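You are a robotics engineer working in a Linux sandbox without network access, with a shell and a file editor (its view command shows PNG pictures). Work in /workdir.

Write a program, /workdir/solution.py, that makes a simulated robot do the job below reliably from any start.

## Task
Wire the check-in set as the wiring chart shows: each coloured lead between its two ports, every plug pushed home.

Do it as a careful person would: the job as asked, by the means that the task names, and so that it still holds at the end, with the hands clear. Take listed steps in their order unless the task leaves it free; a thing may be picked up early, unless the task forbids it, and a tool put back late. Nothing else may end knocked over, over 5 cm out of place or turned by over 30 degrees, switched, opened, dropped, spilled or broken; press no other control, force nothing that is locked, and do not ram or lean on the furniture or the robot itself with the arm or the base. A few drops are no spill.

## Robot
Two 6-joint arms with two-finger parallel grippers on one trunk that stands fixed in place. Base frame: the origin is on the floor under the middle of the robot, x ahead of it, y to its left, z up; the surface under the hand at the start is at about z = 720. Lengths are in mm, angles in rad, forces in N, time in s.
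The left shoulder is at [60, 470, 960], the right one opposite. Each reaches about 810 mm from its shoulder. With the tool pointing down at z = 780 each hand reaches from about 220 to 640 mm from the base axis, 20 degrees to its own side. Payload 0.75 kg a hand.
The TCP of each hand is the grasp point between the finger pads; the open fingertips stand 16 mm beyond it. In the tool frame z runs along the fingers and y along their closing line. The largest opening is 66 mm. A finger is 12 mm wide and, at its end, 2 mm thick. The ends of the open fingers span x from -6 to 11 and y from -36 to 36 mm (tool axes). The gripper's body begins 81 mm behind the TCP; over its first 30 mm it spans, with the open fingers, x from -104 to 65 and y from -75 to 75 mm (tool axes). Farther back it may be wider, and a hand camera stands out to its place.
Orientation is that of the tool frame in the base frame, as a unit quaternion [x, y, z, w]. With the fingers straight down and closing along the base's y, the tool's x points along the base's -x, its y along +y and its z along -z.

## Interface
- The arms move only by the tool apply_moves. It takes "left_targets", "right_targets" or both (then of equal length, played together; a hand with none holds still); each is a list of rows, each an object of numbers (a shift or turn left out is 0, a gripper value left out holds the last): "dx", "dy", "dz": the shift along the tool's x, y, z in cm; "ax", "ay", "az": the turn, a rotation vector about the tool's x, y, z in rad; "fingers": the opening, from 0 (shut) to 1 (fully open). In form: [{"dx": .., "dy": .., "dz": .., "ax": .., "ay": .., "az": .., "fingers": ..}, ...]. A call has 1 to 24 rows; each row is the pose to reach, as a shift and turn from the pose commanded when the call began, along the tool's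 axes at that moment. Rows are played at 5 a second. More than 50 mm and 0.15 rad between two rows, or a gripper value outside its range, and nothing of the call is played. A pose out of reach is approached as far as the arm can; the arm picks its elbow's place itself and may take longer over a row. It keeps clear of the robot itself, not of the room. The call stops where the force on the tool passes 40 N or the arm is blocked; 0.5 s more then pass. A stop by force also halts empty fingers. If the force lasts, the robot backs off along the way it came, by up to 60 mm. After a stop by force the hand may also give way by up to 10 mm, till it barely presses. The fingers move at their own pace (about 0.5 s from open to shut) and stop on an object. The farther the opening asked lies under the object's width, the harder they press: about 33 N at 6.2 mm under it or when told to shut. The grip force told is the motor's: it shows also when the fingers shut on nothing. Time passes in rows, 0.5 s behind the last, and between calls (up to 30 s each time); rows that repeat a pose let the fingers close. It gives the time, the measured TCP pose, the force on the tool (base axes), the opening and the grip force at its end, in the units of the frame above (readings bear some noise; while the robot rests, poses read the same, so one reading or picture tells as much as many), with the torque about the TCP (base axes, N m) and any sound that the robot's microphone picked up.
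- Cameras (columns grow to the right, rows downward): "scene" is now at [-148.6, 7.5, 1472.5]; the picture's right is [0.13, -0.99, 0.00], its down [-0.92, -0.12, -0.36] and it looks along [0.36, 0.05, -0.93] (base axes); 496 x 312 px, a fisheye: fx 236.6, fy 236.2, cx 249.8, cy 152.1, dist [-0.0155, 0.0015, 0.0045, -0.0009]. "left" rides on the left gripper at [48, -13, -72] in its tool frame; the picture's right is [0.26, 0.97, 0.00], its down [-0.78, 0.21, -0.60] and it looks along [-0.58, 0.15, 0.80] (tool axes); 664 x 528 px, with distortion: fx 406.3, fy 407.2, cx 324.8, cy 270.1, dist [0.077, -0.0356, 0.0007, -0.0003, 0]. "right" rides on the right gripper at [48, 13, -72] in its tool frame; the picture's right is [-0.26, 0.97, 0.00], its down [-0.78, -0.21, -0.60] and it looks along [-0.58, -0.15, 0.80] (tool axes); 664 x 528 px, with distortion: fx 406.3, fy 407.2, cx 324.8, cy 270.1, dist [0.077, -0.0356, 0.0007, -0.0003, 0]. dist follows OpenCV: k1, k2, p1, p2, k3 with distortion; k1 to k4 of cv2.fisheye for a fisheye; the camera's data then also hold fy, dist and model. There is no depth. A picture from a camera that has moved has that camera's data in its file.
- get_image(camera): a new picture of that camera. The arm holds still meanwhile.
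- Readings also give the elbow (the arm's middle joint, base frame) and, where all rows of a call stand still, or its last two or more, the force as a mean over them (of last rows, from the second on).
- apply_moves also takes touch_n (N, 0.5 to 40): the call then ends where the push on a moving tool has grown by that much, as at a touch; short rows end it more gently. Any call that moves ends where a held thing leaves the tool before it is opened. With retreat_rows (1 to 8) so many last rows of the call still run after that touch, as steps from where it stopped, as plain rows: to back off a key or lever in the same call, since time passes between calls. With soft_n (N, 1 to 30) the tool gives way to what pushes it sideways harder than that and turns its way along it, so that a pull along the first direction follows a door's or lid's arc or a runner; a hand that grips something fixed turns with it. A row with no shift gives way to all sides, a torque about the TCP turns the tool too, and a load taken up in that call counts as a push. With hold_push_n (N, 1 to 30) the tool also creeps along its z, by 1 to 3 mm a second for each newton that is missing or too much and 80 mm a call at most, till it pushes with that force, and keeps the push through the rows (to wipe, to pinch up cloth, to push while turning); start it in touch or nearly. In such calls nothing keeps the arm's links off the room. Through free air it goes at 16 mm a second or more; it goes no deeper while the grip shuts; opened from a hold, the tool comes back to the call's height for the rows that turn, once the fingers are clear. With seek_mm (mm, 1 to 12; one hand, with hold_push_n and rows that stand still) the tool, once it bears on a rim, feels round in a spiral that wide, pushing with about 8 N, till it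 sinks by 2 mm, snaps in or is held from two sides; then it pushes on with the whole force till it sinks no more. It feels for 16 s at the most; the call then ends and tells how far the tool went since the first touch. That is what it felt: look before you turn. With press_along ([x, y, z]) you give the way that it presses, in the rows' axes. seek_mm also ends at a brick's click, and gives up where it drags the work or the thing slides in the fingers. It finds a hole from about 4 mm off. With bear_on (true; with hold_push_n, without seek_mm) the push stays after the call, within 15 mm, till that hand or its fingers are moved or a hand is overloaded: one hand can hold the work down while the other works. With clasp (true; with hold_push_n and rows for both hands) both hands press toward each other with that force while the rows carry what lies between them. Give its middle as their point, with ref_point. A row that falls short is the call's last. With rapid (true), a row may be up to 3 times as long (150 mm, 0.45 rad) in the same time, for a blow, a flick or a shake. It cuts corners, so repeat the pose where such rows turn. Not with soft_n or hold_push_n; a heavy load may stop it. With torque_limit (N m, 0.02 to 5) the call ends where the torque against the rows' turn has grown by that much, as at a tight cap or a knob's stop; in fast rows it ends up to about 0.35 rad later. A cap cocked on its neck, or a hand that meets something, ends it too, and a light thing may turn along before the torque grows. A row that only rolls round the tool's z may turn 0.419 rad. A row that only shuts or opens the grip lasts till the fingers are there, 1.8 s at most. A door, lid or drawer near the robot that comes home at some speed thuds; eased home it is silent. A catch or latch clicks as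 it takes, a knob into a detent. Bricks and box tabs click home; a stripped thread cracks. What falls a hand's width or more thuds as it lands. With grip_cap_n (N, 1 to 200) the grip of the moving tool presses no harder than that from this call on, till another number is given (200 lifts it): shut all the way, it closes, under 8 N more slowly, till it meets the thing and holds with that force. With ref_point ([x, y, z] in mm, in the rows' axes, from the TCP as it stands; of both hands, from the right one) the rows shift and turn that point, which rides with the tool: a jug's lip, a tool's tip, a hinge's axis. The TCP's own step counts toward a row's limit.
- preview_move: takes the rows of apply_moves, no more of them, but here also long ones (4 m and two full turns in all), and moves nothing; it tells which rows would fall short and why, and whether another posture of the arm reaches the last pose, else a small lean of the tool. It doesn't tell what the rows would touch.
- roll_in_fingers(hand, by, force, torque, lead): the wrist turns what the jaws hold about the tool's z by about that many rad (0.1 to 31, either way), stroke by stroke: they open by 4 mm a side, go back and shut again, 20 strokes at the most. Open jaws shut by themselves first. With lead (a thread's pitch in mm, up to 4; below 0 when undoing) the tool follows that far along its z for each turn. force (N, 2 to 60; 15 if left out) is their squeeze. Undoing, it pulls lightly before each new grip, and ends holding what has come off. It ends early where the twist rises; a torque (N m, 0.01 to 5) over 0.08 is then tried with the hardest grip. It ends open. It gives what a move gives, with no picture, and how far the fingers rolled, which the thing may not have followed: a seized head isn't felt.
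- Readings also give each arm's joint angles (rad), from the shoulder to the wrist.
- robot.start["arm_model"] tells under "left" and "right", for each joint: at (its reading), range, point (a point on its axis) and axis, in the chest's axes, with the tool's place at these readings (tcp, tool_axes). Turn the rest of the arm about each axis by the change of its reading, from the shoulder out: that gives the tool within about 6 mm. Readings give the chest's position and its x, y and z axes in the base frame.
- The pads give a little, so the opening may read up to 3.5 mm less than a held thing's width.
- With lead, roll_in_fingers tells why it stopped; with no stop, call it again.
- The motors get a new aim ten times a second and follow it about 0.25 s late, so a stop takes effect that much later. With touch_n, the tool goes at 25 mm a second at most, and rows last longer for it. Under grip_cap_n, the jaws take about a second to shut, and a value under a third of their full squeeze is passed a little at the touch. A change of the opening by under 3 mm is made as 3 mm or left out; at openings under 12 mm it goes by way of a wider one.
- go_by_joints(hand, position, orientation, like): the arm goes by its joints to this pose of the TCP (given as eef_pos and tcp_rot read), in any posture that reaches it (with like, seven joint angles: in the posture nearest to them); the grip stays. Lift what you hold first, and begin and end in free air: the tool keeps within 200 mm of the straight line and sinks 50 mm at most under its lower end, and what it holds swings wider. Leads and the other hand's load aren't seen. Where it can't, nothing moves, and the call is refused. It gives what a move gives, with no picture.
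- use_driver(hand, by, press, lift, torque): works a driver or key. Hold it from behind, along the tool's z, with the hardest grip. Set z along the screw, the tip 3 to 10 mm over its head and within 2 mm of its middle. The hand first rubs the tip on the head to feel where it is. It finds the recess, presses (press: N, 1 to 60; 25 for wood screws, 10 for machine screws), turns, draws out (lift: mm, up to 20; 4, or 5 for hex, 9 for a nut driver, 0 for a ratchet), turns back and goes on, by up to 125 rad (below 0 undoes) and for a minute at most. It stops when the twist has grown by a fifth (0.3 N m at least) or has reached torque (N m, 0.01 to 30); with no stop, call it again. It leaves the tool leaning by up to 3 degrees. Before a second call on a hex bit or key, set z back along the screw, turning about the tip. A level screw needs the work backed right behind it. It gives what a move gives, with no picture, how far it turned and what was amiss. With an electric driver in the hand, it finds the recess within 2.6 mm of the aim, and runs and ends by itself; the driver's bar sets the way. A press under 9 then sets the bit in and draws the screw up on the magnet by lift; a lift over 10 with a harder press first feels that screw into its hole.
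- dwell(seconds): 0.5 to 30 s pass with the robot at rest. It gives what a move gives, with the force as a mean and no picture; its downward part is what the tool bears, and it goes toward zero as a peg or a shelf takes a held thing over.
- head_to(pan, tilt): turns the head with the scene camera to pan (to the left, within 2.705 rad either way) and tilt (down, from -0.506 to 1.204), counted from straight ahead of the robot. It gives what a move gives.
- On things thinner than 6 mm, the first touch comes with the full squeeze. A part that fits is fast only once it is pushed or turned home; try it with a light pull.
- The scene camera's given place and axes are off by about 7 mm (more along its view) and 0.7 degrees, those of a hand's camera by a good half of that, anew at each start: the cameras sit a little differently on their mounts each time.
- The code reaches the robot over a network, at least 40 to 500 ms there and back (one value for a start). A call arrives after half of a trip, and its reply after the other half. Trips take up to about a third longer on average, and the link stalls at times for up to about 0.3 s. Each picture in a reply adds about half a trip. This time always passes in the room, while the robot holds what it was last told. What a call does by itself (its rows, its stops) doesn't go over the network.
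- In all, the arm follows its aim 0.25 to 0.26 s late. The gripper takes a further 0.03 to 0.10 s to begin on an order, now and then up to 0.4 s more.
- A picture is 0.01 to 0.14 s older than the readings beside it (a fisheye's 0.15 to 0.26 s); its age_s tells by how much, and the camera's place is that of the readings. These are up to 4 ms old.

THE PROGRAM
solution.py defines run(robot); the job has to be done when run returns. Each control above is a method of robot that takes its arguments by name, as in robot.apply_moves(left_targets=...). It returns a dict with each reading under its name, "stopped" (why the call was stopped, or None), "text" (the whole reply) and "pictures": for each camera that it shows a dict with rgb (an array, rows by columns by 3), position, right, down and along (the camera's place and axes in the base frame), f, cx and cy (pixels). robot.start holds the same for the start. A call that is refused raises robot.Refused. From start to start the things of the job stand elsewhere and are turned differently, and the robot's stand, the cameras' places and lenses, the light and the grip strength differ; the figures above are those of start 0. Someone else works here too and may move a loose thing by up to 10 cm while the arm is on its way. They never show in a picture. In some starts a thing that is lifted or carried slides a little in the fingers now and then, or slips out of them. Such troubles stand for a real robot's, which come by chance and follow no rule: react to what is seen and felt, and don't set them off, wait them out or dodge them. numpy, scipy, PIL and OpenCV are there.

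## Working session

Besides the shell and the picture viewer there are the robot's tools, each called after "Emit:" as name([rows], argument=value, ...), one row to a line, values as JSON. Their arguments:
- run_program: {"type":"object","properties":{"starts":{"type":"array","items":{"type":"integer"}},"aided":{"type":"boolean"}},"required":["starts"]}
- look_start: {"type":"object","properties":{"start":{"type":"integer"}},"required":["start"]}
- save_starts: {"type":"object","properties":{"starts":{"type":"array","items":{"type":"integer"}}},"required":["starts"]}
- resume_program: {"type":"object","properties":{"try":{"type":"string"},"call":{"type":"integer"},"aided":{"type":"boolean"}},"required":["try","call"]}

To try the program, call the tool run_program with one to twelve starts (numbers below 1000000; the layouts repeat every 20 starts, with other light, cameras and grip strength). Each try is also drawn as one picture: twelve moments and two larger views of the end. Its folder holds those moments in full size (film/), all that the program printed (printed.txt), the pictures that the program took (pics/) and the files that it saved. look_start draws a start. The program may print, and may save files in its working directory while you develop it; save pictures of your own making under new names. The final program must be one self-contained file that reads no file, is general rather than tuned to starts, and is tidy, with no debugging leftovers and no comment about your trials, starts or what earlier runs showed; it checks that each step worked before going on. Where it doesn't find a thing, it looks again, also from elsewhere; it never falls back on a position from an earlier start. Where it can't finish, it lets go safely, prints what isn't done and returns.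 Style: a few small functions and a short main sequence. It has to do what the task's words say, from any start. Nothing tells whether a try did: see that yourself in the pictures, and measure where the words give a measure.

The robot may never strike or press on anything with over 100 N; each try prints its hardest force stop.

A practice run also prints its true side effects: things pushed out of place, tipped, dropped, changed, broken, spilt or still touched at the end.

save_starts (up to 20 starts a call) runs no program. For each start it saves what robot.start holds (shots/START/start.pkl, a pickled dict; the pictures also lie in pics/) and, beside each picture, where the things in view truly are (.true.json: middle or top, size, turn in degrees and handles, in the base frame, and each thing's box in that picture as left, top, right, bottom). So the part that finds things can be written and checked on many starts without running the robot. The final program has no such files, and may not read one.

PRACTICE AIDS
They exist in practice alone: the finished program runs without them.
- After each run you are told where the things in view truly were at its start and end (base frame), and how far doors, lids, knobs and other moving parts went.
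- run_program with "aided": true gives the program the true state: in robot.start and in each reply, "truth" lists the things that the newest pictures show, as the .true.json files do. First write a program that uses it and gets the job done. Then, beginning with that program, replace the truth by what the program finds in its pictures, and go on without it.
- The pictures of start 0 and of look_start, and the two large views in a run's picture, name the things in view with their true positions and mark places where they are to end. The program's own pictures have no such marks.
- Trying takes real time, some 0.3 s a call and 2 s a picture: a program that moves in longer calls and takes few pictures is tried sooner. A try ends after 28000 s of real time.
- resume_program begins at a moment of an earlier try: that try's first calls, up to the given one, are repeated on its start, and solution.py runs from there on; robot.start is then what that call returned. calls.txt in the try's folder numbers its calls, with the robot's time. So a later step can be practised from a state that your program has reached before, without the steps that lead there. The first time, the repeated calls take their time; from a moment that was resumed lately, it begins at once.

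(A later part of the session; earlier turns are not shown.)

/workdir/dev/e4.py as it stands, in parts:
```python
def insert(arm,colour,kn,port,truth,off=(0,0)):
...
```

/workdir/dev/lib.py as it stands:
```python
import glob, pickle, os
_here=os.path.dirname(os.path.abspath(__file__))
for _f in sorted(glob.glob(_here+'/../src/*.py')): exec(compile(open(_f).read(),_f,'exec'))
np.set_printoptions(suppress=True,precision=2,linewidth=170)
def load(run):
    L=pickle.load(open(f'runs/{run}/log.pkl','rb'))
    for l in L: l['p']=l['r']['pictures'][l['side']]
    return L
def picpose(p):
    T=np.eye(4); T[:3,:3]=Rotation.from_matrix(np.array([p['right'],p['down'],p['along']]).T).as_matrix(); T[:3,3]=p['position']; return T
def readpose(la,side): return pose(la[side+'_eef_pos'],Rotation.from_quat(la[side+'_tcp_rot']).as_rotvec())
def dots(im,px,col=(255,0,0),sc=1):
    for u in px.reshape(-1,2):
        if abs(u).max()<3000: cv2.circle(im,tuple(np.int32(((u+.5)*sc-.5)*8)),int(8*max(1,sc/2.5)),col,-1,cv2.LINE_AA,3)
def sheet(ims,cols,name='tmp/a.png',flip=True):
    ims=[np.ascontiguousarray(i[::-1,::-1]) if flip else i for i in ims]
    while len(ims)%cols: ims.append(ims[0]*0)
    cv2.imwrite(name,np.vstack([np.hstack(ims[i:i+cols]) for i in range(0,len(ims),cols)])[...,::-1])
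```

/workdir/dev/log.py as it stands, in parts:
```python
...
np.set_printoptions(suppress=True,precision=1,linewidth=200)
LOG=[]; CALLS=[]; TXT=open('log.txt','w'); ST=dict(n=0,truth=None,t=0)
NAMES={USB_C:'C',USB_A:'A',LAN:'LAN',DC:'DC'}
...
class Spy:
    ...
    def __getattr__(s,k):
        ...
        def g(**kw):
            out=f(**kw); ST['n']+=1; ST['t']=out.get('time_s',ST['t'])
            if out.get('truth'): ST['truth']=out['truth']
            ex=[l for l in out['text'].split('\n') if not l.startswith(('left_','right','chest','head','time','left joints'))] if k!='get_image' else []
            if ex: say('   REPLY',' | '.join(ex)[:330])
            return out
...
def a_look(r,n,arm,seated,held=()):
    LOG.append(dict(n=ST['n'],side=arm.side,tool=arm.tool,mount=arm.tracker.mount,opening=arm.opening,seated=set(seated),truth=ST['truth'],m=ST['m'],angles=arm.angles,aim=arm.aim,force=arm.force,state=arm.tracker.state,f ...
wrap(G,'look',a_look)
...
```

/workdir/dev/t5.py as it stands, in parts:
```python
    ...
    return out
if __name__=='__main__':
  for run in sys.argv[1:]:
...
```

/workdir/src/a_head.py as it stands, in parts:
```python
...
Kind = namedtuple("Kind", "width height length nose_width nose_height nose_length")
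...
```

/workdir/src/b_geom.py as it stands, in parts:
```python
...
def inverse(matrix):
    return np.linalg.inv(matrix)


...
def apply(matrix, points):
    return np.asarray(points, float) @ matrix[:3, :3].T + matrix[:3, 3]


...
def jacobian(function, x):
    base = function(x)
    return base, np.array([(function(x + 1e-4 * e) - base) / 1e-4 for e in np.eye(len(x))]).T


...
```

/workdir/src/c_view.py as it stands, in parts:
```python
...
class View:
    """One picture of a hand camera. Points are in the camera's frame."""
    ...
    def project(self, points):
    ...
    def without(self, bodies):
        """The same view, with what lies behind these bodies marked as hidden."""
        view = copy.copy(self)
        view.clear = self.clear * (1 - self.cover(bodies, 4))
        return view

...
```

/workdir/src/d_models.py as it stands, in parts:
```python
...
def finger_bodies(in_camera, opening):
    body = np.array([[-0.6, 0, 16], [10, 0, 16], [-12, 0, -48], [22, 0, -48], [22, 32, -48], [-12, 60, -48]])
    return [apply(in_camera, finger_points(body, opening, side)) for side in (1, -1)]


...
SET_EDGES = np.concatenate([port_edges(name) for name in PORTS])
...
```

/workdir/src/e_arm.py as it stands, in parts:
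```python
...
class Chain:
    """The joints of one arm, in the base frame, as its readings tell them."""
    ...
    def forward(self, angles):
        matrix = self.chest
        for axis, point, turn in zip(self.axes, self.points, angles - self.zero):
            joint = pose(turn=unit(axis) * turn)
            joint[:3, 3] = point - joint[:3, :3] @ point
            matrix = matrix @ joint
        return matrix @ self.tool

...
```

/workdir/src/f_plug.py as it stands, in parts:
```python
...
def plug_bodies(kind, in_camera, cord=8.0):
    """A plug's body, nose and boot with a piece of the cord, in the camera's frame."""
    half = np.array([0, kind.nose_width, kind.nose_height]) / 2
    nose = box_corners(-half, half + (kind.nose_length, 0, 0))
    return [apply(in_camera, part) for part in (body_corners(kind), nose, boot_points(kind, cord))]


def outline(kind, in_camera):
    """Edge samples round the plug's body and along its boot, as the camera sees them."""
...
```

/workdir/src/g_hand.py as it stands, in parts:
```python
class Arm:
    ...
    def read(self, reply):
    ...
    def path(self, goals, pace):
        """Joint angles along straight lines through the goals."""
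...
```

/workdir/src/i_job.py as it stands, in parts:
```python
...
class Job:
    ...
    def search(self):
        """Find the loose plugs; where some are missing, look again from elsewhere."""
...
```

```bash
cd /workdir && cat runs/010_start0/pics/044_left.json | head -c 700; echo; cat > dev/v.py <<'E'
import sys; sys.path.insert(0,'dev')
from lib import *
import json
def getview(run,l):
    b=f"runs/{run}/pics/{l['n']:03d}_{l['side']}"; p=json.load(open(b+'.json')); p['rgb']=np.ascontiguousarray(cv2.imread(b+'.png')[...,::-1]); return View(p),p
def getlog(run): return {l['n']:l for l in pickle.load(open(f'runs/{run}/log.pkl','rb'))}
if __name__=='__main__':
    # v.py run cols scale size idx...
    run=sys.argv[1]; L=getlog(run); cols=int(sys.argv[2]); sc=float(sys.argv[3]); sz=int(sys.argv[4]); ims=[]
    for i in map(int,sys.argv[5:]):
        l=L[min(k for k in L if k>=i)]; v,p=getview(run,l); cam=l['tool']@l['mount']
        im=cv2.resize(p['rgb'],None,fx=sc,fy=sc,interpolation=cv2.INTER_CUBIC)
        if not os.environ.get('RAW'):
            near=apply(inverse(cam),SET_EDGES[:,0]); dots(im,v.project(near[near[:,2]>30]),(255,0,255),sc)
            for col,k,c,m in l['fits'][-1:]: dots(im,v.project(apply(c,outline(Kind(*k),c)[:,0])),(255,255,0),sc)
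        if sz:
            u=v.project(apply(inverse(l['mount']),[-10,0,16])); im=cv2.getRectSubPix(im,(int(sz*sc),int(sz*sc)),tuple(u*sc))
        im=np.ascontiguousarray(im[::-1,::-1]); cv2.putText(im,f"{l['n']}",(5,18),0,.6,(0,255,255),2); ims.append(im)
    sheet(ims,cols,flip=False)
E
python3 dev/v.py 010_start0 3 0.8 0 44 173 241 87 95 145 302 310 322; cut -c1-230 runs/010_start0/log.txt | sed -n 91,104p
```

```text
[324]   nose [ 6.4  0.1 -0.7  0.3  4.3  0.2] in [ 15.8  -0.2 -15.7   0.5   3.7   0. ] (14, 17) 1 m 0 F [1. 0. 3.] w 11.9
[324] PUSH POWER (0, 0) False
[325]    REPLY stops so far: 1, the hardest at 40 N
[326]    REPLY stops so far: 2, the hardest at 40 N | stopped in row 2 (right hand): the force on the tool passed its limit at 40 N (the readings are from after the stop); the commanded pose is now the measured one
[327]    REPLY stops so far: 3, the hardest at 40 N | stopped in row 3 (right hand): the force on the tool passed its limit at 40 N (the readings are from after the stop); the commanded pose is now the measured one
[327] PUT [-130. -264.]
[328]    REPLY stops so far: 3, the hardest at 40 N
[329]    REPLY stops so far: 3, the hardest at 40 N
[329] DONE [287] r20 rDC [-119, -218, -22] r16 NO@18s/-1.6 put
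[330]    REPLY stops so far: 3, the hardest at 40 N
[332]    REPLY stops so far: 3, the hardest at 40 N
[334]    REPLY stops so far: 3, the hardest at 40 N
[336]    REPLY stops so far: 3, the hardest at 40 N
[338]    REPLY stops so far: 3, the hardest at 40 Ncat: runs/010_start0/pics/044_left.json: No such file or directory
Traceback (most recent call last):
  File "/workdir/dev/v.py", line 11, in <module>
    l=L[min(k for k in L if k>=i)]; v,p=getview(run,l); cam=l['tool']@l['mount']
                                        ~~~~~~~^^^^^^^
  File "/workdir/dev/v.py", line 5, in getview
    b=f"runs/{run}/pics/{l['n']:03d}_{l['side']}"; p=json.load(open(b+'.json')); p['rgb']=np.ascontiguousarray(cv2.imread(b+'.png')[...,::-1]); return View(p),p
                                                               ~~~~^^^^^^^^^^^
FileNotFoundError: [Errno 2] No such file or directory: 'runs/010_start0/pics/044_left.json'
```

View /workdir/tmp/a.png

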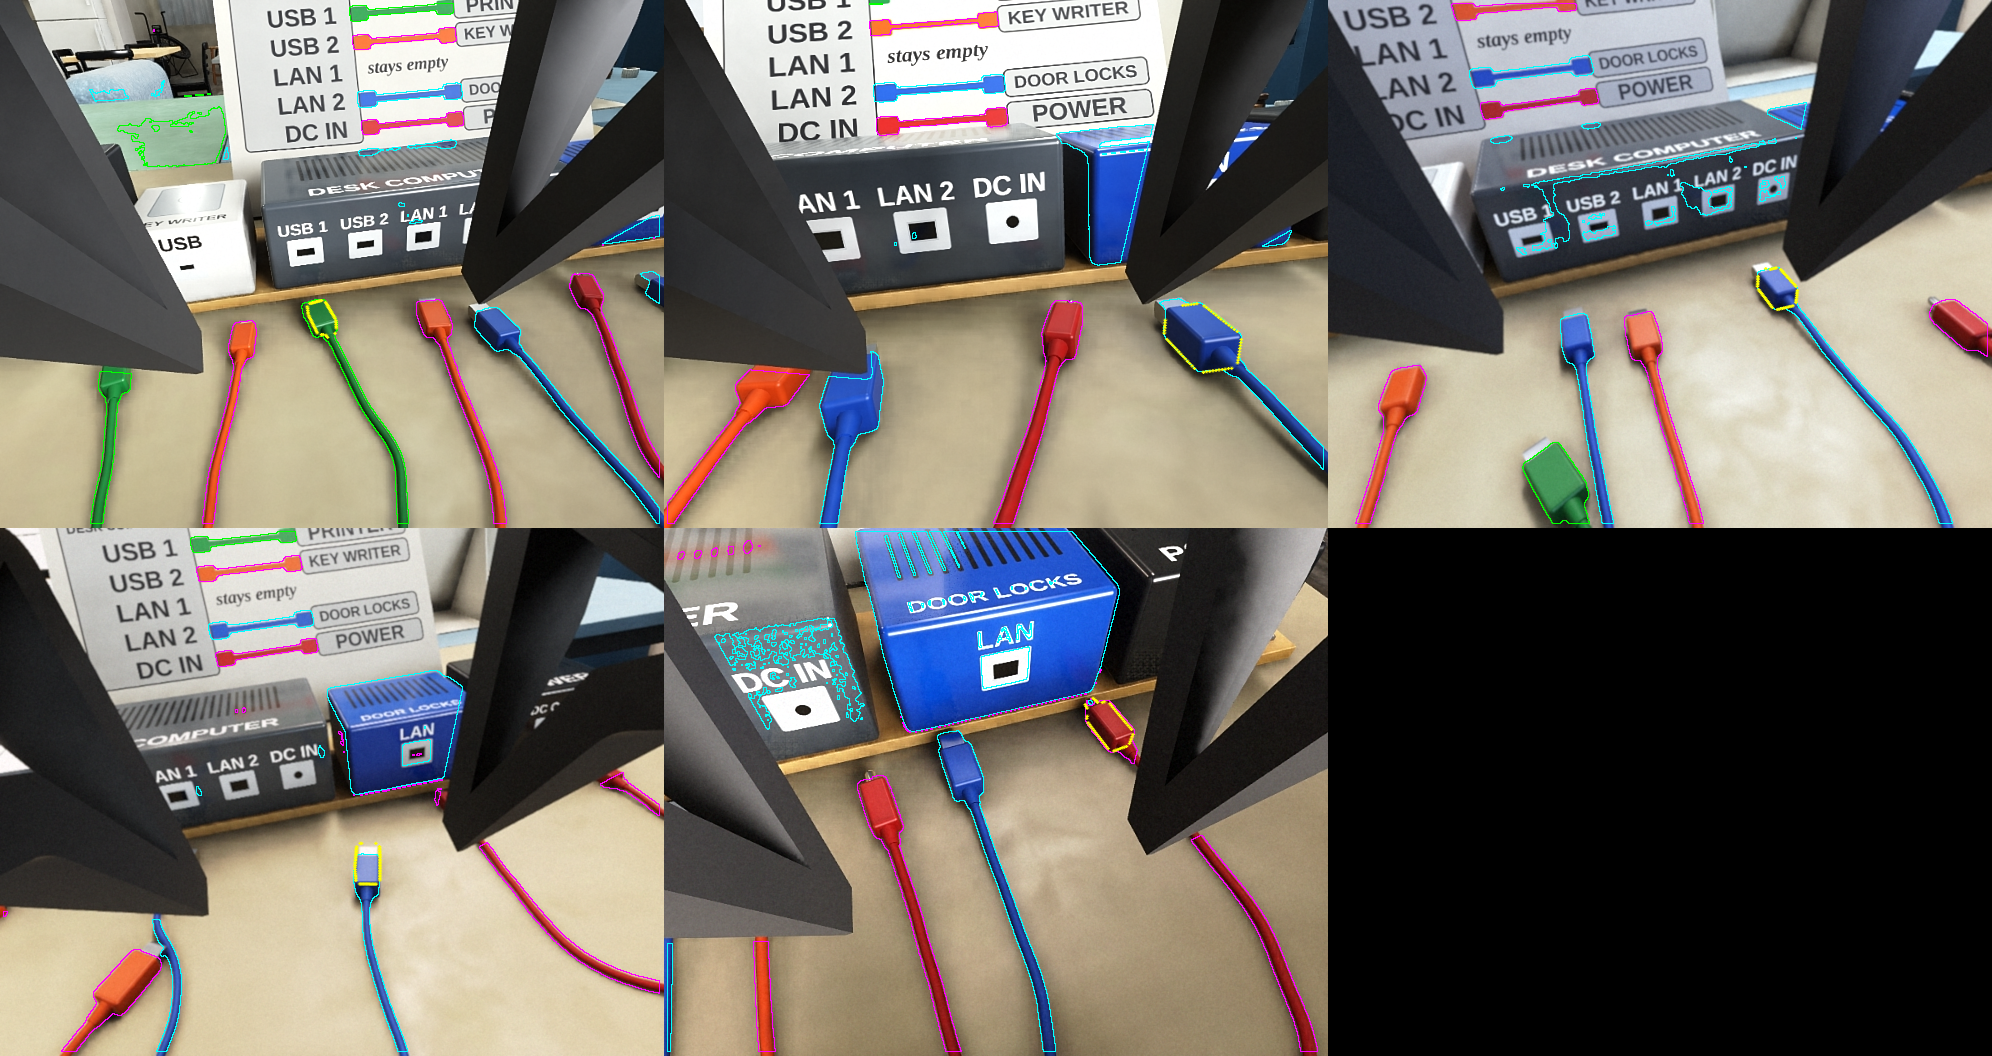

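```bash
cd /workdir && ls runs/010_start0 runs/010_start0/pics | tr '\n' ' ' | cut -c1-1500; ls runs/010_start0/pics | wc -l; du -sh runs/010_start0; sed -n '40,46p' runs/010_start0/calls.txt; cat runs/010_start0/pics/$(ls runs/010_start0/pics | grep json | sed -n 8p) | tr -d ' \n' | head -c 600
```

```text
runs/010_start0: calls.pkl calls.txt film film.png log.pkl log.txt pics printed.txt solution.py  runs/010_start0/pics: 000_left.json 000_left.png 000_right.json 000_right.png 000_scene.json 000_scene.png 005_left.json 005_left.png 007_left.json 007_left.png 011_right.json 011_right.png 014_right.json 014_right.png 016_right.json 016_right.png 019_right.json 019_right.png 021_right.json 021_right.png 023_right.json 023_right.png 027_left.json 027_left.png 030_left.json 030_left.png 032_left.json 032_left.png 034_left.json 034_left.png 037_left.json 037_left.png 039_left.json 039_left.png 043_right.json 043_right.png 045_right.json 045_right.png 048_right.json 048_right.png 050_right.json 050_right.png 054_left.json 054_left.png 057_left.json 057_left.png 059_left.json 059_left.png 061_left.json 061_left.png 065_right.json 065_right.png 068_right.json 068_right.png 070_right.json 070_right.png 072_right.json 072_right.png 075_right.json 075_right.png 077_right.json 077_right.png 079_right.json 079_right.png 083_left.json 083_left.png 086_left.json 086_left.png 088_left.json 088_left.png 091_left.json 091_left.png 093_left.json 093_left.png 097_left.json 097_left.png 101_left.json 101_left.png 103_left.json 103_left.png 105_left.json 105_left.png 108_left.json 108_left.png 110_left.json 110_left.png 112_left.json 112_left.png 114_left.json 114_left.png 116_left.json 116_left.png 118_left.json 118_left.png 121_left.json 121_left.png 123_left.json 123_left.png 127_left.json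 127_le
506
117M	runs/010_start0
40 59.7 s apply_moves
41 59.8 s get_image
42 63.0 s apply_moves
43 67.7 s apply_moves
44 67.8 s get_image
45 70.6 s apply_moves
46 70.7 s get_image
{"position":[292.9,-446.1,901.8],"right":[0.3702,0.9227,0.1077],"down":[0.6301,-0.3347,0.7008],"along":[0.6826,-0.1915,-0.7053],"f":406.3,"cx":324.8,"cy":270.1,"fy":407.2,"dist":[0.077,-0.0356,0.0007,-0.0003,0],"model":"radial","age_s":0.042}
```

```bash
cd /workdir && python3 - <<'E'
s=open('dev/v.py').read()
s=s.replace('''    b=f"runs/{run}/pics/{l['n']:03d}_{l['side']}"; p=''','''    names=sorted([f[:-4] for f in glob.glob(f'runs/{run}/pics/*.png') if not os.path.basename(f).startswith('000')],key=lambda f:int(os.path.basename(f).split('_')[0]))
    b=names[l['k']] if 'k' in l else names[[int(x.split()[0]) for x in open(f'runs/{run}/calls.txt') if 'get_image' in x].index(l['n'])]; p=''')
open('dev/v.py','w').write(s)
s=open('dev/log.py').read()
s=s.replace("ST=dict(n=0,","ST=dict(k=-1,n=0,").replace("ST['n']+=1;","ST['n']+=1; ST['k']+=k=='get_image';").replace("LOG.append(dict(n=ST['n'],","LOG.append(dict(n=ST['n'],k=ST['k'],").replace("'left joints'))","'left joints','stops so far'))")
open('dev/log.py','w').write(s)
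E
python3 dev/v.py 010_start0 3 0.8 0 44 173 241 87 95 145 302 310 322
```

```text
(no output)
```

View /workdir/tmp/a.png

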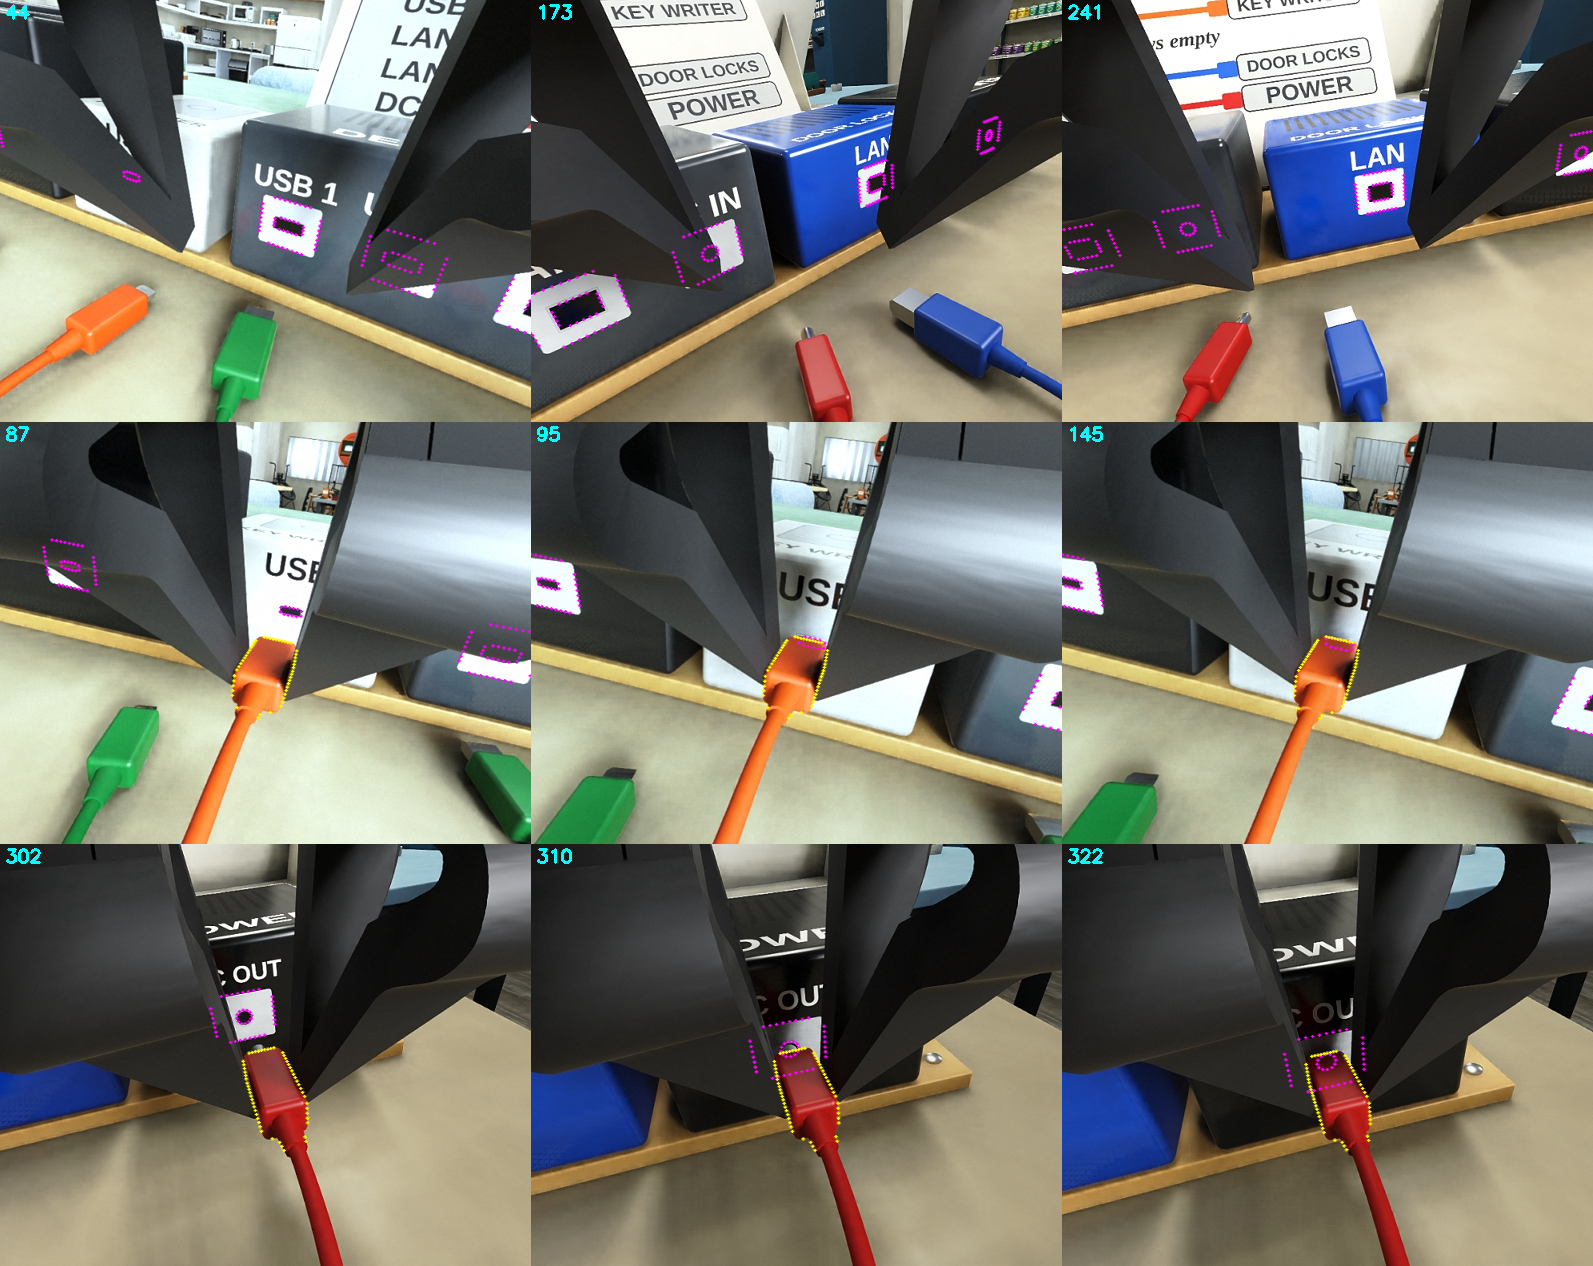

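```bash
cd /workdir && cat dev/e3.py; grep -v '^look' runs/008_start0/printed.txt | cut -c1-150 | head -60
```

```text
def run(robot):
    R=Arm(robot,'right'); B=inverse(R.tracker.base(R.tracker.state)); R.move(B@hand_pose((350,-380,1000)))
    arm=Arm(robot,'left'); arm.move(B@hand_pose((400,40,830),0,.5)); arm.move(B@hand_pose((430,40,810),0,.5))
    for row,n in (({'az':.003},16),({'az':.013},10),({'ay':.003},20),({'ay':.013},12),({'dx':-.03},24),({'dx':-.13},14)):
        print(row); out=[]
        for k in range(n):
            T0=arm.chain.forward(arm.angles); q0=arm.angles
            r=robot.apply_moves(left_targets=[row,row]); arm.read(r)
            out.append(np.r_[(arm.angles-q0)*1e3,vector(inverse(T0)@arm.chain.forward(arm.angles))*[1,1,1,1e3,1e3,1e3]])
        for o in out: print(' '.join(f'{x:5.1f}' for x in o))
{'az': 0.003}
  0.1   0.5  -0.8  -0.2  -0.1   0.0  -0.1  -0.2   0.0   0.3  -0.3   0.0
 -0.1   0.0  -0.3  -0.1  -0.2   0.0  -0.1  -0.1  -0.0   0.4  -0.3  -0.1
  0.3   0.5  -1.2   5.2   2.3 -10.0   0.8  -0.1  -0.1  -0.7   4.0   6.5
 -0.3   0.0  -0.3  -0.1  -0.2   0.0  -0.2   0.0   0.0   0.2  -0.3  -0.3
 -0.4   0.4  -0.7  -2.9  -1.2   0.0  -0.7  -0.1   0.2   0.6  -2.5   1.4
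  0.0   0.0   0.0   0.0   0.0   0.0   0.0   0.0   0.0   0.0   0.0  -0.0
  0.0   0.0   0.0   0.0   0.0   0.0   0.0   0.0   0.0   0.0   0.0  -0.0
 -0.2   0.3  -0.2  -0.1  -0.2  -2.0  -0.0   0.0   0.1   0.1  -0.0   1.9
  0.6   0.3  -0.4  -3.9  -7.5  -3.0  -0.7  -1.6  -0.1   6.9  -4.8   6.1
 -0.2  -0.1   0.5   2.0   6.1 -12.0   0.6   1.3   0.1  -5.9   3.2  10.7
 -0.4  -0.3   0.1   1.9   0.2  -2.0   0.1   0.1  -0.0   0.1   1.4   0.3
 -0.2   0.3  -0.2  -0.1  -0.2   0.0  -0.0   0.0   0.1   0.1  -0.0  -0.1
  0.2   0.2  -0.0   3.1  -0.1  -9.0   0.6  -0.2   0.0   0.7   2.3   7.3
  0.1   0.6  -0.8  -3.1  -3.8  -0.0  -0.6  -0.8   0.1   3.2  -3.4   2.0
 -0.1   0.1   0.1   0.0   0.1   0.0   0.1   0.1   0.1  -0.3   0.2   0.0
  0.4   0.3   0.2  -1.9  -0.0  -0.0   0.0  -0.0   0.1  -0.5  -1.1   1.8
{'az': 0.013}
 -0.1   0.2  -0.6  -3.1   1.5 -10.0  -0.6   0.3  -0.0  -1.8  -2.1  11.7
 -0.0  -0.4   0.7   5.1   1.7 -20.0   0.9   0.3  -0.0  -0.7   4.3  16.7
  0.3   0.3  -0.1  -3.9   1.8 -10.0  -0.3   0.4   0.1  -2.6  -2.2  12.9
 -0.4   0.5  -0.4   4.9  -5.4 -14.0   0.3  -1.1   0.3   6.0   1.9  10.5
  0.1  -0.2   0.1  -3.0   3.2 -11.0  -0.2   0.7  -0.1  -3.6  -1.1  13.0
  0.1  -0.1   0.6  -1.9   0.5 -15.0  -0.1   0.3   0.0  -1.3  -0.9  16.5
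 -0.3   0.2  -0.4  -0.1  -7.3  -7.0  -0.7  -1.3   0.1   6.8  -2.8   6.7
 -0.0   0.0   0.6   4.1   4.4 -23.0   1.1   0.8   0.1  -3.4   4.9  20.5
  0.4   0.6  -0.9  -4.1   1.4 -10.0  -0.4   0.2   0.0  -2.1  -2.5  12.9
 -0.3  -0.1   0.6   4.0   0.5 -18.0   0.7   0.1   0.1   0.3   3.3  15.3
{'ay': 0.003}
  0.0   0.2  -0.2   1.0  -0.2   0.0   0.1  -0.1   0.0   0.5   0.6  -0.6
  0.7  -0.5  -0.2   4.1   8.0  -5.0   1.2   0.8  -0.4  -5.2   5.5   2.7
 -0.1   0.2  -0.4  -0.1  -0.3   0.0  -0.1  -0.1   0.0   0.3  -0.3  -0.1
  0.0   0.3  -0.8   0.0   0.0  -0.0  -0.2  -0.2  -0.0   0.4  -0.3  -0.2
 -0.5  -0.1  -0.6   1.8  -0.3   0.0  -0.2  -0.1  -0.0   1.0   0.7  -1.9
 -0.5   0.3  -9.6  19.6  13.7 -16.0   0.5  -0.6  -1.7  -0.5  13.1  -0.8
 -0.1  -0.1  -0.1  -0.1  -0.0   0.0  -0.1   0.0  -0.0   0.1  -0.2  -0.2
 -0.1   0.4  -0.7   0.1   0.1  -0.0  -0.1  -0.1   0.0   0.1  -0.1  -0.2
 -0.0   0.4  -0.7  -0.2   0.1   0.0  -0.1  -0.1   0.0   0.0  -0.2  -0.0
 -0.3   3.2 -10.5  17.0  10.0 -19.0   0.6  -1.2  -0.6   1.2  11.3   5.0
 -0.3   0.2  -0.3  -0.1  -0.3   0.0  -0.2   0.0   0.1   0.2  -0.3  -0.2
 -0.2   0.1  -0.2  -0.1  -0.1   0.0  -0.1   0.0   0.0   0.1  -0.1  -0.1
 -0.1   0.3  -0.6   0.3  -0.0  -0.0  -0.1  -0.1   0.0   0.3  -0.0  -0.4
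 -5.2   1.3  -6.4  19.6   7.2 -19.0  -0.0   0.9   0.3   1.3  13.9   0.0
 -0.2   0.1  -0.5  -0.1  -0.4   0.0  -0.2  -0.1  -0.0   0.4  -0.5  -0.2
  0.0   0.6  -1.2   0.1   0.8  -0.0  -0.1  -0.1   0.0  -0.3   0.0  -0.3
 -0.0   0.5  -1.0  -0.1   1.1   0.0  -0.1   0.0   0.0  -0.7   0.1  -0.1
 -0.3   0.6  -1.3   6.9   1.6  -7.0   0.8  -0.3   0.1   1.4   5.0   2.1
  0.2  -0.4   0.1   5.0   3.2  -5.0   0.9   0.1  -0.2  -0.8   4.8   1.9
 -0.2   0.7  -1.3   0.0   1.0  -0.0  -0.2   0.0   0.1  -0.6   0.1  -0.4
{'ay': 0.013}
 -2.8   3.5 -11.8  21.3  12.2 -14.0   0.5  -0.5  -0.3   1.3  15.3  -4.6
 -4.5   1.5  -7.8  19.0   8.2 -21.0  -0.1   0.3  -0.1   2.6  13.3   3.1
 -3.2   4.5 -13.6  16.0  16.1 -11.0  -0.2   0.4  -0.2  -2.9  13.3  -4.7
 -3.1   4.8 -13.2  15.2  11.8 -17.0  -0.5  -0.3  -0.0   0.5  11.2   2.4
 -4.1   3.3  -8.1  15.7   9.3 -16.0   0.2   0.6   0.5   0.4  12.8   1.5
 -1.2   4.9 -13.6  17.8  13.7 -16.0   0.7  -1.2  -0.5   1.7  13.9   2.0
 -2.9   5.2 -13.9  13.3  16.9  -8.0  -0.1   0.3  -0.1  -3.2  12.8  -4.8
 -4.6   5.2 -12.0  16.1  11.3 -18.0  -0.3   0.2   0.6   1.2  13.2   2.9
 -3.1   4.2 -11.6  14.2  13.8 -16.0   0.1   0.2  -0.1  -0.5  12.9   3.4
 -2.9   6.0 -15.6  13.5  17.1  -7.0  -0.2  -0.1  -0.3  -1.6  13.0  -5.5
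```

```bash
cd /workdir && grep -v '^look' runs/008_start0/printed.txt | cut -c1-150 | tail -40; cat dev/kp.py
```

```text
{'dx': -0.03}
  0.0   2.6  -6.2   0.7   3.9  -0.0  -0.6  -0.5  -0.2  -0.3   0.4  -1.2
 -0.1  -0.1  -0.1  -0.1  -0.1  -2.0  -0.1   0.0  -0.1   0.1  -0.2   1.8
 -0.1   0.5  -0.8  -0.2  -0.1   0.0  -0.2  -0.1   0.1   0.2  -0.4  -0.1
 -0.2   0.4  -0.7   0.1   0.9  -0.0  -0.1   0.1   0.0  -0.5   0.4  -0.3
 -0.0  -0.0  -0.3  -0.0  -0.2   0.0  -0.1  -0.1  -0.1   0.4  -0.4  -0.1
 -2.2   1.6  -3.1   1.9   1.1  -3.0  -0.9   0.4   0.4   0.5   1.2  -0.5
 -0.3   0.2  -0.3  -0.1  -0.3   0.0  -0.2   0.0   0.1   0.2  -0.3  -0.2
  0.1   3.0  -5.7  -0.0   3.4   0.0  -0.5  -0.4   0.1  -0.8   0.1  -0.6
 -0.3   0.6  -1.1   0.0   0.6  -0.0  -0.2   0.0   0.1  -0.2   0.0  -0.4
 -0.0   0.2  -0.3  -0.0  -0.4   0.0  -0.1  -0.1   0.0   0.3  -0.3  -0.1
 -0.3  -0.0  -0.3  -0.1  -0.2  -2.0  -0.2   0.0  -0.0   0.2  -0.4   1.7
 -0.4   3.3  -6.4   2.5   3.7  -0.0  -0.4  -0.5   0.2   0.4   1.9  -2.4
  0.0  -0.2   0.3   0.0   0.4  -2.0   0.1   0.1  -0.0  -0.3   0.3   2.1
 -0.1   0.9  -2.1  -0.0   1.5   0.0  -0.2  -0.1  -0.0  -0.4   0.1  -0.4
 -2.1  -0.2  -1.2  -0.2   0.8  -3.0  -1.1   0.8  -0.1  -0.3  -0.5   0.8
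 -0.2   0.3  -0.5  -0.1  -0.5   0.0  -0.2  -0.1   0.1   0.4  -0.5  -0.2
 -0.1   0.2  -0.3  -0.1   0.1   0.0  -0.1   0.0   0.0  -0.0  -0.1  -0.1
 -0.1   0.3  -0.5   0.0   0.3  -0.0  -0.1   0.0   0.0  -0.1   0.0  -0.2
 -0.2   3.1  -6.5  -0.1   3.1   0.0  -0.8  -0.5  -0.0  -0.2  -0.5  -1.0
 -0.3  -0.1  -0.0   0.9   1.1  -2.0   0.1   0.2  -0.0  -0.3   1.2   1.3
 -0.1   0.3  -0.5  -0.1   0.3   0.0  -0.1   0.0   0.0  -0.2  -0.1  -0.1
 -0.3   0.2  -0.8   0.5  -0.0  -0.0  -0.2  -0.1  -0.0   0.6  -0.1  -0.7
 -1.2   0.8  -2.5  -0.4   1.3  -2.0  -0.8   0.3  -0.1  -0.5  -0.5   0.6
 -0.3  -0.1  -0.1   0.5  -0.1  -0.0  -0.1   0.0  -0.1   0.5   0.1  -0.6
{'dx': -0.13}
 -0.8   2.3  -8.2   1.8   5.6  -3.0  -1.1  -0.4  -0.7   0.4   0.6  -0.1
 -1.8   6.0 -11.9   0.0   4.5  -4.0  -1.9  -0.4   0.4  -0.1  -1.1   0.8
 -1.7   2.7  -4.7   1.8   0.7  -1.0  -0.9  -0.1   0.5   1.3   0.4  -2.0
 -0.7   1.8  -6.2  -0.2   4.7  -4.0  -1.0  -0.0  -0.5  -1.0  -0.3   2.4
 -2.8   3.6  -8.3   2.3   4.4  -3.0  -1.6   0.4   0.2   0.2   1.3  -2.0
 -0.2   2.9  -7.0  -0.0   3.6  -4.0  -0.9  -0.4  -0.2  -0.2  -0.6   2.8
 -1.4   4.4  -9.0   1.2   3.2  -2.0  -1.4  -0.4   0.3   0.8  -0.3  -1.0
 -2.2   3.7  -8.9  -0.3   6.3  -3.0  -1.6   0.6  -0.0  -2.2   0.3  -0.2
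 -0.8   0.8  -3.5   1.8   2.2  -2.0  -0.6  -0.1  -0.4   0.9   0.8  -0.2
 -2.0   3.6  -8.7   0.6   3.9  -3.0  -1.7   0.1  -0.0   0.2  -0.5  -0.5
 -2.6   5.2 -10.2   1.5   3.3  -4.0  -1.8   0.0   0.5   0.9  -0.2  -0.4
 -0.4   3.3  -7.0  -0.1   3.9  -2.0  -0.8  -0.3  -0.0  -0.7  -0.2   0.8
 -2.5   5.1 -12.4   1.5   6.5  -5.0  -2.0   0.1  -0.1   0.1   0.2   0.2
 -0.0   3.1  -7.4  -0.1   4.1  -2.0  -0.8  -0.5  -0.2  -0.3  -0.4   1.0
import sys; sys.path.insert(0,'dev')
from lib import *
for s in (0,1):
    T=pickle.load(open(f'runs/005_start{s}/T.pkl','rb')); st=pickle.load(open(f'shots/{s}/start.pkl','rb'))
    for side in ('left','right'):
        ch=Chain(st,side); X=[];Y=[]
        for sd,ax,k,cp,cR,la in T:
            if sd!=side: continue
            q=np.array(la[side+'_joint angles'])[ch.used]; C=np.eye(4); C[:3,:3]=cR; C[:3,3]=cp
            qc=ch.solve(C,q); R=ch.forward(q)
            def f(a):
                M=ch.forward(a); return np.r_[M[:3,3]/1000, Rotation.from_matrix(M[:3,:3]@R[:3,:3].T).as_rotvec()]
            J=jacobian(f,q)[1]; tau=J.T@np.r_[la[side+'_contact_force'],la[side+'_torque']]
            X.append(qc-q);Y.append(tau)
        X=np.array(X);Y=np.array(Y)
        print(s,side,q)
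        for j in range(6):
            a=np.polyfit(X[:,j],Y[:,j],1); print('  J',j+1,a.round(2),'r',np.corrcoef(X[:,j],Y[:,j])[0,1].round(2),'lag',(X[:,j].min()*1e3).round(1),(X[:,j].max()*1e3).round(1),'tau',Y[:,j].min().round(2),Y[:,j].max().round(2))
print(J); print(st['arm_model']['right']); print({k:v for k,v in la.items() if k not in('pictures',)})
```

```bash
cd /workdir && cat > dev/tr.py <<'E'
import sys; sys.path.insert(0,'dev')
from v import *
# tr.py run colour x0 y0 from to
run,col=sys.argv[1:3]; x0,y0,a,b=map(float,sys.argv[3:7]); L=getlog(run)
for n,l in L.items():
    if a<=n<=b and 'held' in l and l['fits']:
        k=Kind(*l['fits'][-1][1]); P=l['tool']@l['held']; c=apply(P,[(k.nose_length-k.length-10)/2,0,0])
        t=[t for t in l['truth'] if t['name']==col+' plug']; t.sort(key=lambda t:np.linalg.norm(np.array(t['centre'])-[x0,y0,720]-c))
        print(n,c.round(1),np.array(t[0]['centre'])-[x0,y0,720],t[0]['yaw'],t[0]['tilt'],'tool',l['tool'][:3,3].round(1),l['force'])
E
python3 dev/tr.py 010_start0 orange 531 -50 85 149; python3 dev/tr.py 010_start0 red 531 -50 300 330
```

```text
85 [-65.1 179.3  81.1] [-66. 179.  81.] -90.0 91 tool [-69.5 179.   95.5] [ 7.2 -7.4 -5.3]
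87 [-54.  176.7  40.1] [-54. 176.  40.] -90.0 90 tool [-58.2 176.4  54.5] [-6.4  6.1  3.8]
89 [-40.7 179.9  39.6] [-41. 179.  40.] -90.0 90 tool [-44.8 179.6  53.9] [-7.   8.1  2.9]
91 [-34.3 176.5  42.2] [-35. 176.  42.] -90.0 90 tool [-38.5 176.   56.6] [-8.3  7.2  3.4]
93 [-28.3 178.6  39.6] [-29. 178.  40.] -90.0 90 tool [-32.5 178.1  54. ] [-8.1  7.4  3.2]
95 [-23.1 178.   41.1] [-24. 177.  41.] -90.0 90 tool [-27.4 177.5  55.7] [-8.8  7.5  3.6]
97 [-21.8 177.3  40.8] [-23. 177.  41.] -90.0 90 tool [-26.3 176.8  55.3] [-9.8  8.3  3.9]
99 [-20.9 176.7  40.8] [-22. 176.  41.] -90.0 90 tool [-25.4 176.2  55.5] [-13.2  10.2   3.9]
101 [-20.8 176.6  40.8] [-22. 176.  41.] -90.0 90 tool [-25.4 176.   55.5] [-11.2   4.9   2.2]
103 [-20.8 176.5  40.8] [-22. 176.  41.] -90.0 90 tool [-25.3 175.9  55.5] [-12.    2.1  -0.8]
107 [-54.  176.4  41.8] [-55. 176.  42.] -90.0 90 tool [-58.3 175.9  56.3] [ 7.  -8.6 -5.7]
109 [-39.8 179.1  41.8] [-40. 179.  42.] -90.0 90 tool [-44.1 178.7  56.3] [-7.4  7.8  3.5]
111 [-35.1 176.4  42.5] [-36. 176.  43.] -90.0 90 tool [-39.4 175.9  57. ] [-7.9  7.9  2.6]
113 [-27.8 178.1  42.2] [-29. 178.  42.] -90.0 90 tool [-32.1 177.6  56.7] [-7.6  8.1  3.9]
115 [-23.8 178.5  41.6] [-25. 178.  42.] -90.0 90 tool [-28.2 178.1  56.2] [-9.   8.2  2.2]
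117 [-21.8 177.4  43. ] [-23. 177.  43.] -90.0 90 tool [-26.4 176.9  57.7] [-8.7  7.2  3. ]
119 [-20.7 177.4  43.1] [-22. 177.  44.] -90.0 90 tool [-25.3 176.9  57.8] [-14.   10.2   4.2]
121 [-20.7 177.4  43.1] [-22. 177.  44.] -90.0 90 tool [-25.3 176.9  57.8] [-11.8   5.7   4.4]
123 [-20.6 177.4  43. ] [-22. 177.  44.] -89.0 90 tool [-25.3 176.8  57.8] [-19.5  10.7   4.7]
127 [-53.9 177.2  42. ] [-55. 177.  42.] -90.0 90 tool [-58.3 176.7  56.6] [ 8.1 -8.2 -6.5]
129 [-40.7 177.8  39.9] [-41. 177.  40.] -90.0 90 tool [-45.  177.4  54.5] [-7.3  7.4  3.3]
131 [-34.3 176.1  39.9] [-35. 176.  40.] -90.0 90 tool [-38.7 175.8  54.4] [-7.4  8.2  3.5]
133 [-28.1 177.6  39.6] [-29. 177.  40.] -90.0 90 tool [-32.4 177.2  54.1] [-8.   7.8  3.7]
135 [-23.2 179.   39.5] [-24. 179.  40.] -90.0 90 tool [-27.6 178.6  54. ] [-7.9  8.1  2.8]
137 [-21.4 177.4  40.5] [-22. 177.  41.] -90.0 91 tool [-25.9 177.   55. ] [-8.4  8.1  4.2]
139 [-20.5 177.   40.5] [-21. 177.  41.] -90.0 90 tool [-25.  176.6  55.1] [-14.3  10.3   3.6]
141 [-20.3 177.1  40.4] [-21. 177.  41.] -90.0 91 tool [-24.9 176.6  55.1] [-12.4   6.2   4.2]
143 [-20.  177.2  40.3] [-21. 177.  41.] -90.0 91 tool [-24.7 176.7  55.1] [-16.9   7.6   4.7]
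145 [-20.  177.3  40.4] [-21. 177.  41.] -90.0 91 tool [-24.6 176.8  55. ] [-20.6   6.1   2.1]
149 [-53.2 178.9  40.9] [-54. 179.  41.] -90.0 90 tool [-57.5 178.5  55.5] [ 8.3 -8.1 -6. ]
300 [ -66.8 -302.5   77.9] [ -67. -303.   78.] -90.0 90 tool [ -68.  -302.3   92.1] [-7.8 -1.6  3.5]
302 [ -52.5 -303.7   42.4] [ -53. -304.   43.] -90.0 90 tool [ -53.7 -303.6   56.5] [-4.3 -0.7  2.2]
304 [ -45.3 -302.9   40.1] [ -45. -303.   40.] -90.0 90 tool [ -46.3 -302.7   54.2] [-9.  -1.9  2.3]
306 [ -36.1 -305.    40.9] [ -36. -305.   41.] -90.0 89 tool [ -37.1 -304.8   55. ] [-8.3 -1.8  1.9]
308 [ -30.3 -303.6   41.9] [ -30. -304.   42.] -90.0 89 tool [ -31.3 -303.5   56. ] [-9.  -0.9  2. ]
310 [ -24.2 -303.5   41.7] [ -24. -304.   42.] -90.0 89 tool [ -25.2 -303.3   55.8] [-8.4 -0.7  2.2]
312 [ -23.2 -303.9   40.9] [ -24. -304.   41.] -90.0 89 tool [ -24.3 -303.7   55.1] [-9.4 -1.6  3.1]
314 [ -21.2 -303.9   40.7] [ -22. -304.   41.] -90.0 89 tool [ -22.3 -303.7   55. ] [-10.2  -1.9   1.5]
316 [ -20.5 -303.7   40.9] [ -21. -304.   41.] -90.0 89 tool [ -21.6 -303.5   55.2] [-18.5  -2.8  -1.2]
318 [ -19.6 -303.6   41.1] [ -20. -304.   41.] -90.0 89 tool [ -20.7 -303.4   55.3] [-20.8  -2.6  -5.2]
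320 [ -18.  -303.5   41.6] [ -18. -304.   42.] -90.0 87 tool [ -18.9 -303.3   56.1] [-27.5  -4.6  -3. ]
322 [ -16.6 -303.3   41.4] [ -17. -304.   42.] -90.0 86 tool [ -17.5 -303.1   56.2] [-33.7  -4.2  -3.5]
324 [ -16.5 -303.9   42. ] [ -17. -304.   42.] -90.0 86 tool [ -17.2 -303.7   56.7] [1.  0.1 3.1]
```

```bash
cd /workdir && cat > dev/kp2.py <<'E'
import sys,re; sys.path.insert(0,'dev')
from lib import *
st=pickle.load(open('shots/0/start.pkl','rb')); ch=Chain(st,'left')
C=pickle.load(open('runs/009_start0/calls.pkl','rb'))
for c in C[-22:]:
    if c['side']!='left': continue
    g=lambda k: np.array(eval(re.search(k+r': (\[.*?\])',c['text']).group(1)))
    q=c['q']; R=ch.forward(q)
    def f(a):
        M=ch.forward(a); return np.r_[M[:3,3]/1000, Rotation.from_matrix(M[:3,:3]@R[:3,:3].T).as_rotvec()]
    J=jacobian(f,q)[1]; tau=J.T@np.r_[g('left_contact_force'),g('left_torque')]; d=c['aims'][-1]-q
    print((d*1e3).round(0),tau.round(2),g('left_contact_force'),(-tau/d).round(0))
print(J.round(2),q)
E
python3 dev/kp2.py
```

```text
[ -6. -23.  14. -11.  -0.  13.] [ 2.11  0.29 -3.34 -0.22 -3.15 -0.12] [  9.5 -14.7  -6.7] [   330.     13.    239.    -20. -43778.      9.]
[ -5. -23.  13.  -8.  -5.   1.] [ 0.86 -2.28 -3.39 -0.5  -2.08 -0.09] [ 6.7 -8.7 -0.2] [ 162. -101.  257.  -61. -401.   62.]
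[ -5. -30.  20. -10.  -8.   4.] [ 1.64  0.34 -3.14 -0.15 -2.91  0.06] [  9.2 -13.7  -5.6] [ 301.   11.  160.  -15. -351.  -16.]
[  8. -24.  13. -11.  -2.  -1.] [ 0.69  1.16 -2.77 -0.05 -2.32  0.17] [  9.  -11.8  -6.5] [  -89.    48.   219.    -4. -1138.   148.]
[-3.  7. -6. -6. -1.  0.] [-0.63  0.57  3.43  0.43  2.29  0.05] [-9.  10.9  3.2] [-251.  -84.  615.   73. 4280. -461.]
[-7.  7. -6. -3. -4. -3.] [-0.92  1.16  3.83  0.46  2.46  0.05] [-9.1 11.6  2.4] [-132. -173.  644.  162.  579.   14.]
[-4.  5. -2. -7. -5.  1.] [-1.01  0.4   3.24  0.29  2.39  0.06] [-8.8 11.1  3.5] [-255.  -83. 1457.   44.  443.  -44.]
[-6.  6. -3. -8. -5.  2.] [-1.33  0.89  3.73  0.39  2.61  0.08] [-9.3 12.4  3. ] [-232. -141. 1391.   49.  544.  -38.]
[-6.  4.  1. -9. -7.  4.] [-0.59  0.4   3.25  0.39  2.32  0.04] [-9.6 11.   3.5] [  -97.   -90. -4875.    43.   347.   -11.]
[-15.   5. -10. -11.  -4.   2.] [-0.17  0.74  3.66  0.59  2.58  0.05] [-10.7  10.9   3.5] [ -11. -150.  351.   53.  579.  -19.]
[-20.  -3.  -5. -18.  -7.  -1.] [0.67 0.82 2.6  0.72 1.65 0.05] [-8.   6.3  1.9] [ 33. 271. 497.  39. 236.  67.]
[-30.  -3. -13. -27.  -9.   6.] [1.02 1.99 4.83 1.18 2.85 0.07] [-13.9  11.4   2.2] [ 34. 762. 359.  44. 329. -11.]
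[-39.  -6. -16. -30. -12.  -4.] [2.53 2.18 3.64 1.35 1.84 0.07] [-11.2   5.    0.3] [ 64. 345. 228.  46. 150.  18.]
[-48.  -9. -20. -36. -16.   7.] [ 2.63  4.72  8.01  1.82  4.08 -0.09] [-21.7  15.8   0.1] [ 55. 527. 409.  50. 254.  14.]
[-56. -14. -19. -38. -20.  -2.] [4.   3.87 5.11 2.02 2.27 0.12] [-14.9   5.1  -1.5] [ 72. 274. 270.  53. 116.  71.]
[-66. -15. -27. -43. -21.   1.] [ 3.28  6.33 10.18  2.45  5.17  0.02] [-27.2  19.4  -0.6] [ 50. 420. 376.  57. 251. -27.]
[-74. -19. -28. -49. -25.   0.] [ 4.42  6.45  8.87  2.49  4.25 -0.03] [-23.5  12.8  -2.3] [ 60. 339. 318.  51. 170. 135.]
[-82. -22. -30. -54. -30.   6.] [ 3.66  7.54 11.25  2.9   5.55  0.07] [-29.2  20.4  -1.9] [ 44. 350. 379.  54. 187. -12.]
[-92. -22. -34. -59. -31.   3.] [6.25 6.42 9.37 3.09 4.54 0.08] [-27.7  12.4  -1.4] [ 68. 290. 274.  52. 145. -27.]
[-101.  -27.  -33.  -62.  -36.    1.] [ 0.91 -1.68 -1.84 -0.14 -1.    0.  ] [ 2.  -3.9  1.3] [  9. -63. -56.  -2. -28.  -3.]
[-0.  0. -1. -0.  2.  0.] [ 0.17 -0.88 -1.43 -0.26 -0.75 -0.08] [ 3.4 -3.7  0.2] [  72295.    4697.   -2843.   -3871.     490. 4839589.]
[  6. -12.  -4.   1.   5.  -7.] [ 0.75  0.99 -3.02 -0.26 -2.84  0.05] [ 10.6 -12.5  -5.4] [-128.   82. -687.  264.  577.    8.]
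[[-0.43 -0.08 -0.17 -0.12 -0.06  0.  ]
 [-0.43  0.1   0.23 -0.05  0.19  0.  ]
 [ 0.   -0.6  -0.34 -0.07 -0.04  0.  ]
 [-0.    0.8   0.8  -0.55  0.8  -0.53]
 [-0.    0.6   0.6   0.73  0.34  0.03]
 [-1.    0.    0.    0.4   0.49  0.85]] [ 0.92  0.83  1.15 -0.56  0.87  1.22]
```

```bash
cd /workdir && cat > dev/vm.py <<'E'
import sys; sys.path.insert(0,'dev')
from v import *
run=sys.argv[1]; L=getlog(run); ims=[]
for i in map(int,sys.argv[2:]):
    l=L[min(k for k in L if k>=i)]; v,p=getview(run,l); cam=l['tool']@l['mount']
    v=v.without(finger_bodies(inverse(l['mount']),l['opening']))
    if 'held' in l: v=v.without(plug_bodies(Kind(*l['fits'][-1][1]),inverse(l['mount'])@l['held'],30))
    im=(255*(p['rgb']/255)**.6).astype(np.uint8); im=cv2.resize(im,None,fx=1.5,fy=1.5); m=cv2.resize(v.clear,None,fx=1.5,fy=1.5)
    im[cv2.morphologyEx(m,cv2.MORPH_GRADIENT,np.ones((2,2)))>0]=(0,255,0)
    near=apply(inverse(cam),SET_EDGES[:,0]); dots(im,v.project(near[near[:,2]>30]),(255,0,255),1.5)
    ims.append(im)
sheet(ims,2)
E
python3 dev/vm.py 010_start0 302 89
```

```text
(no output)
```

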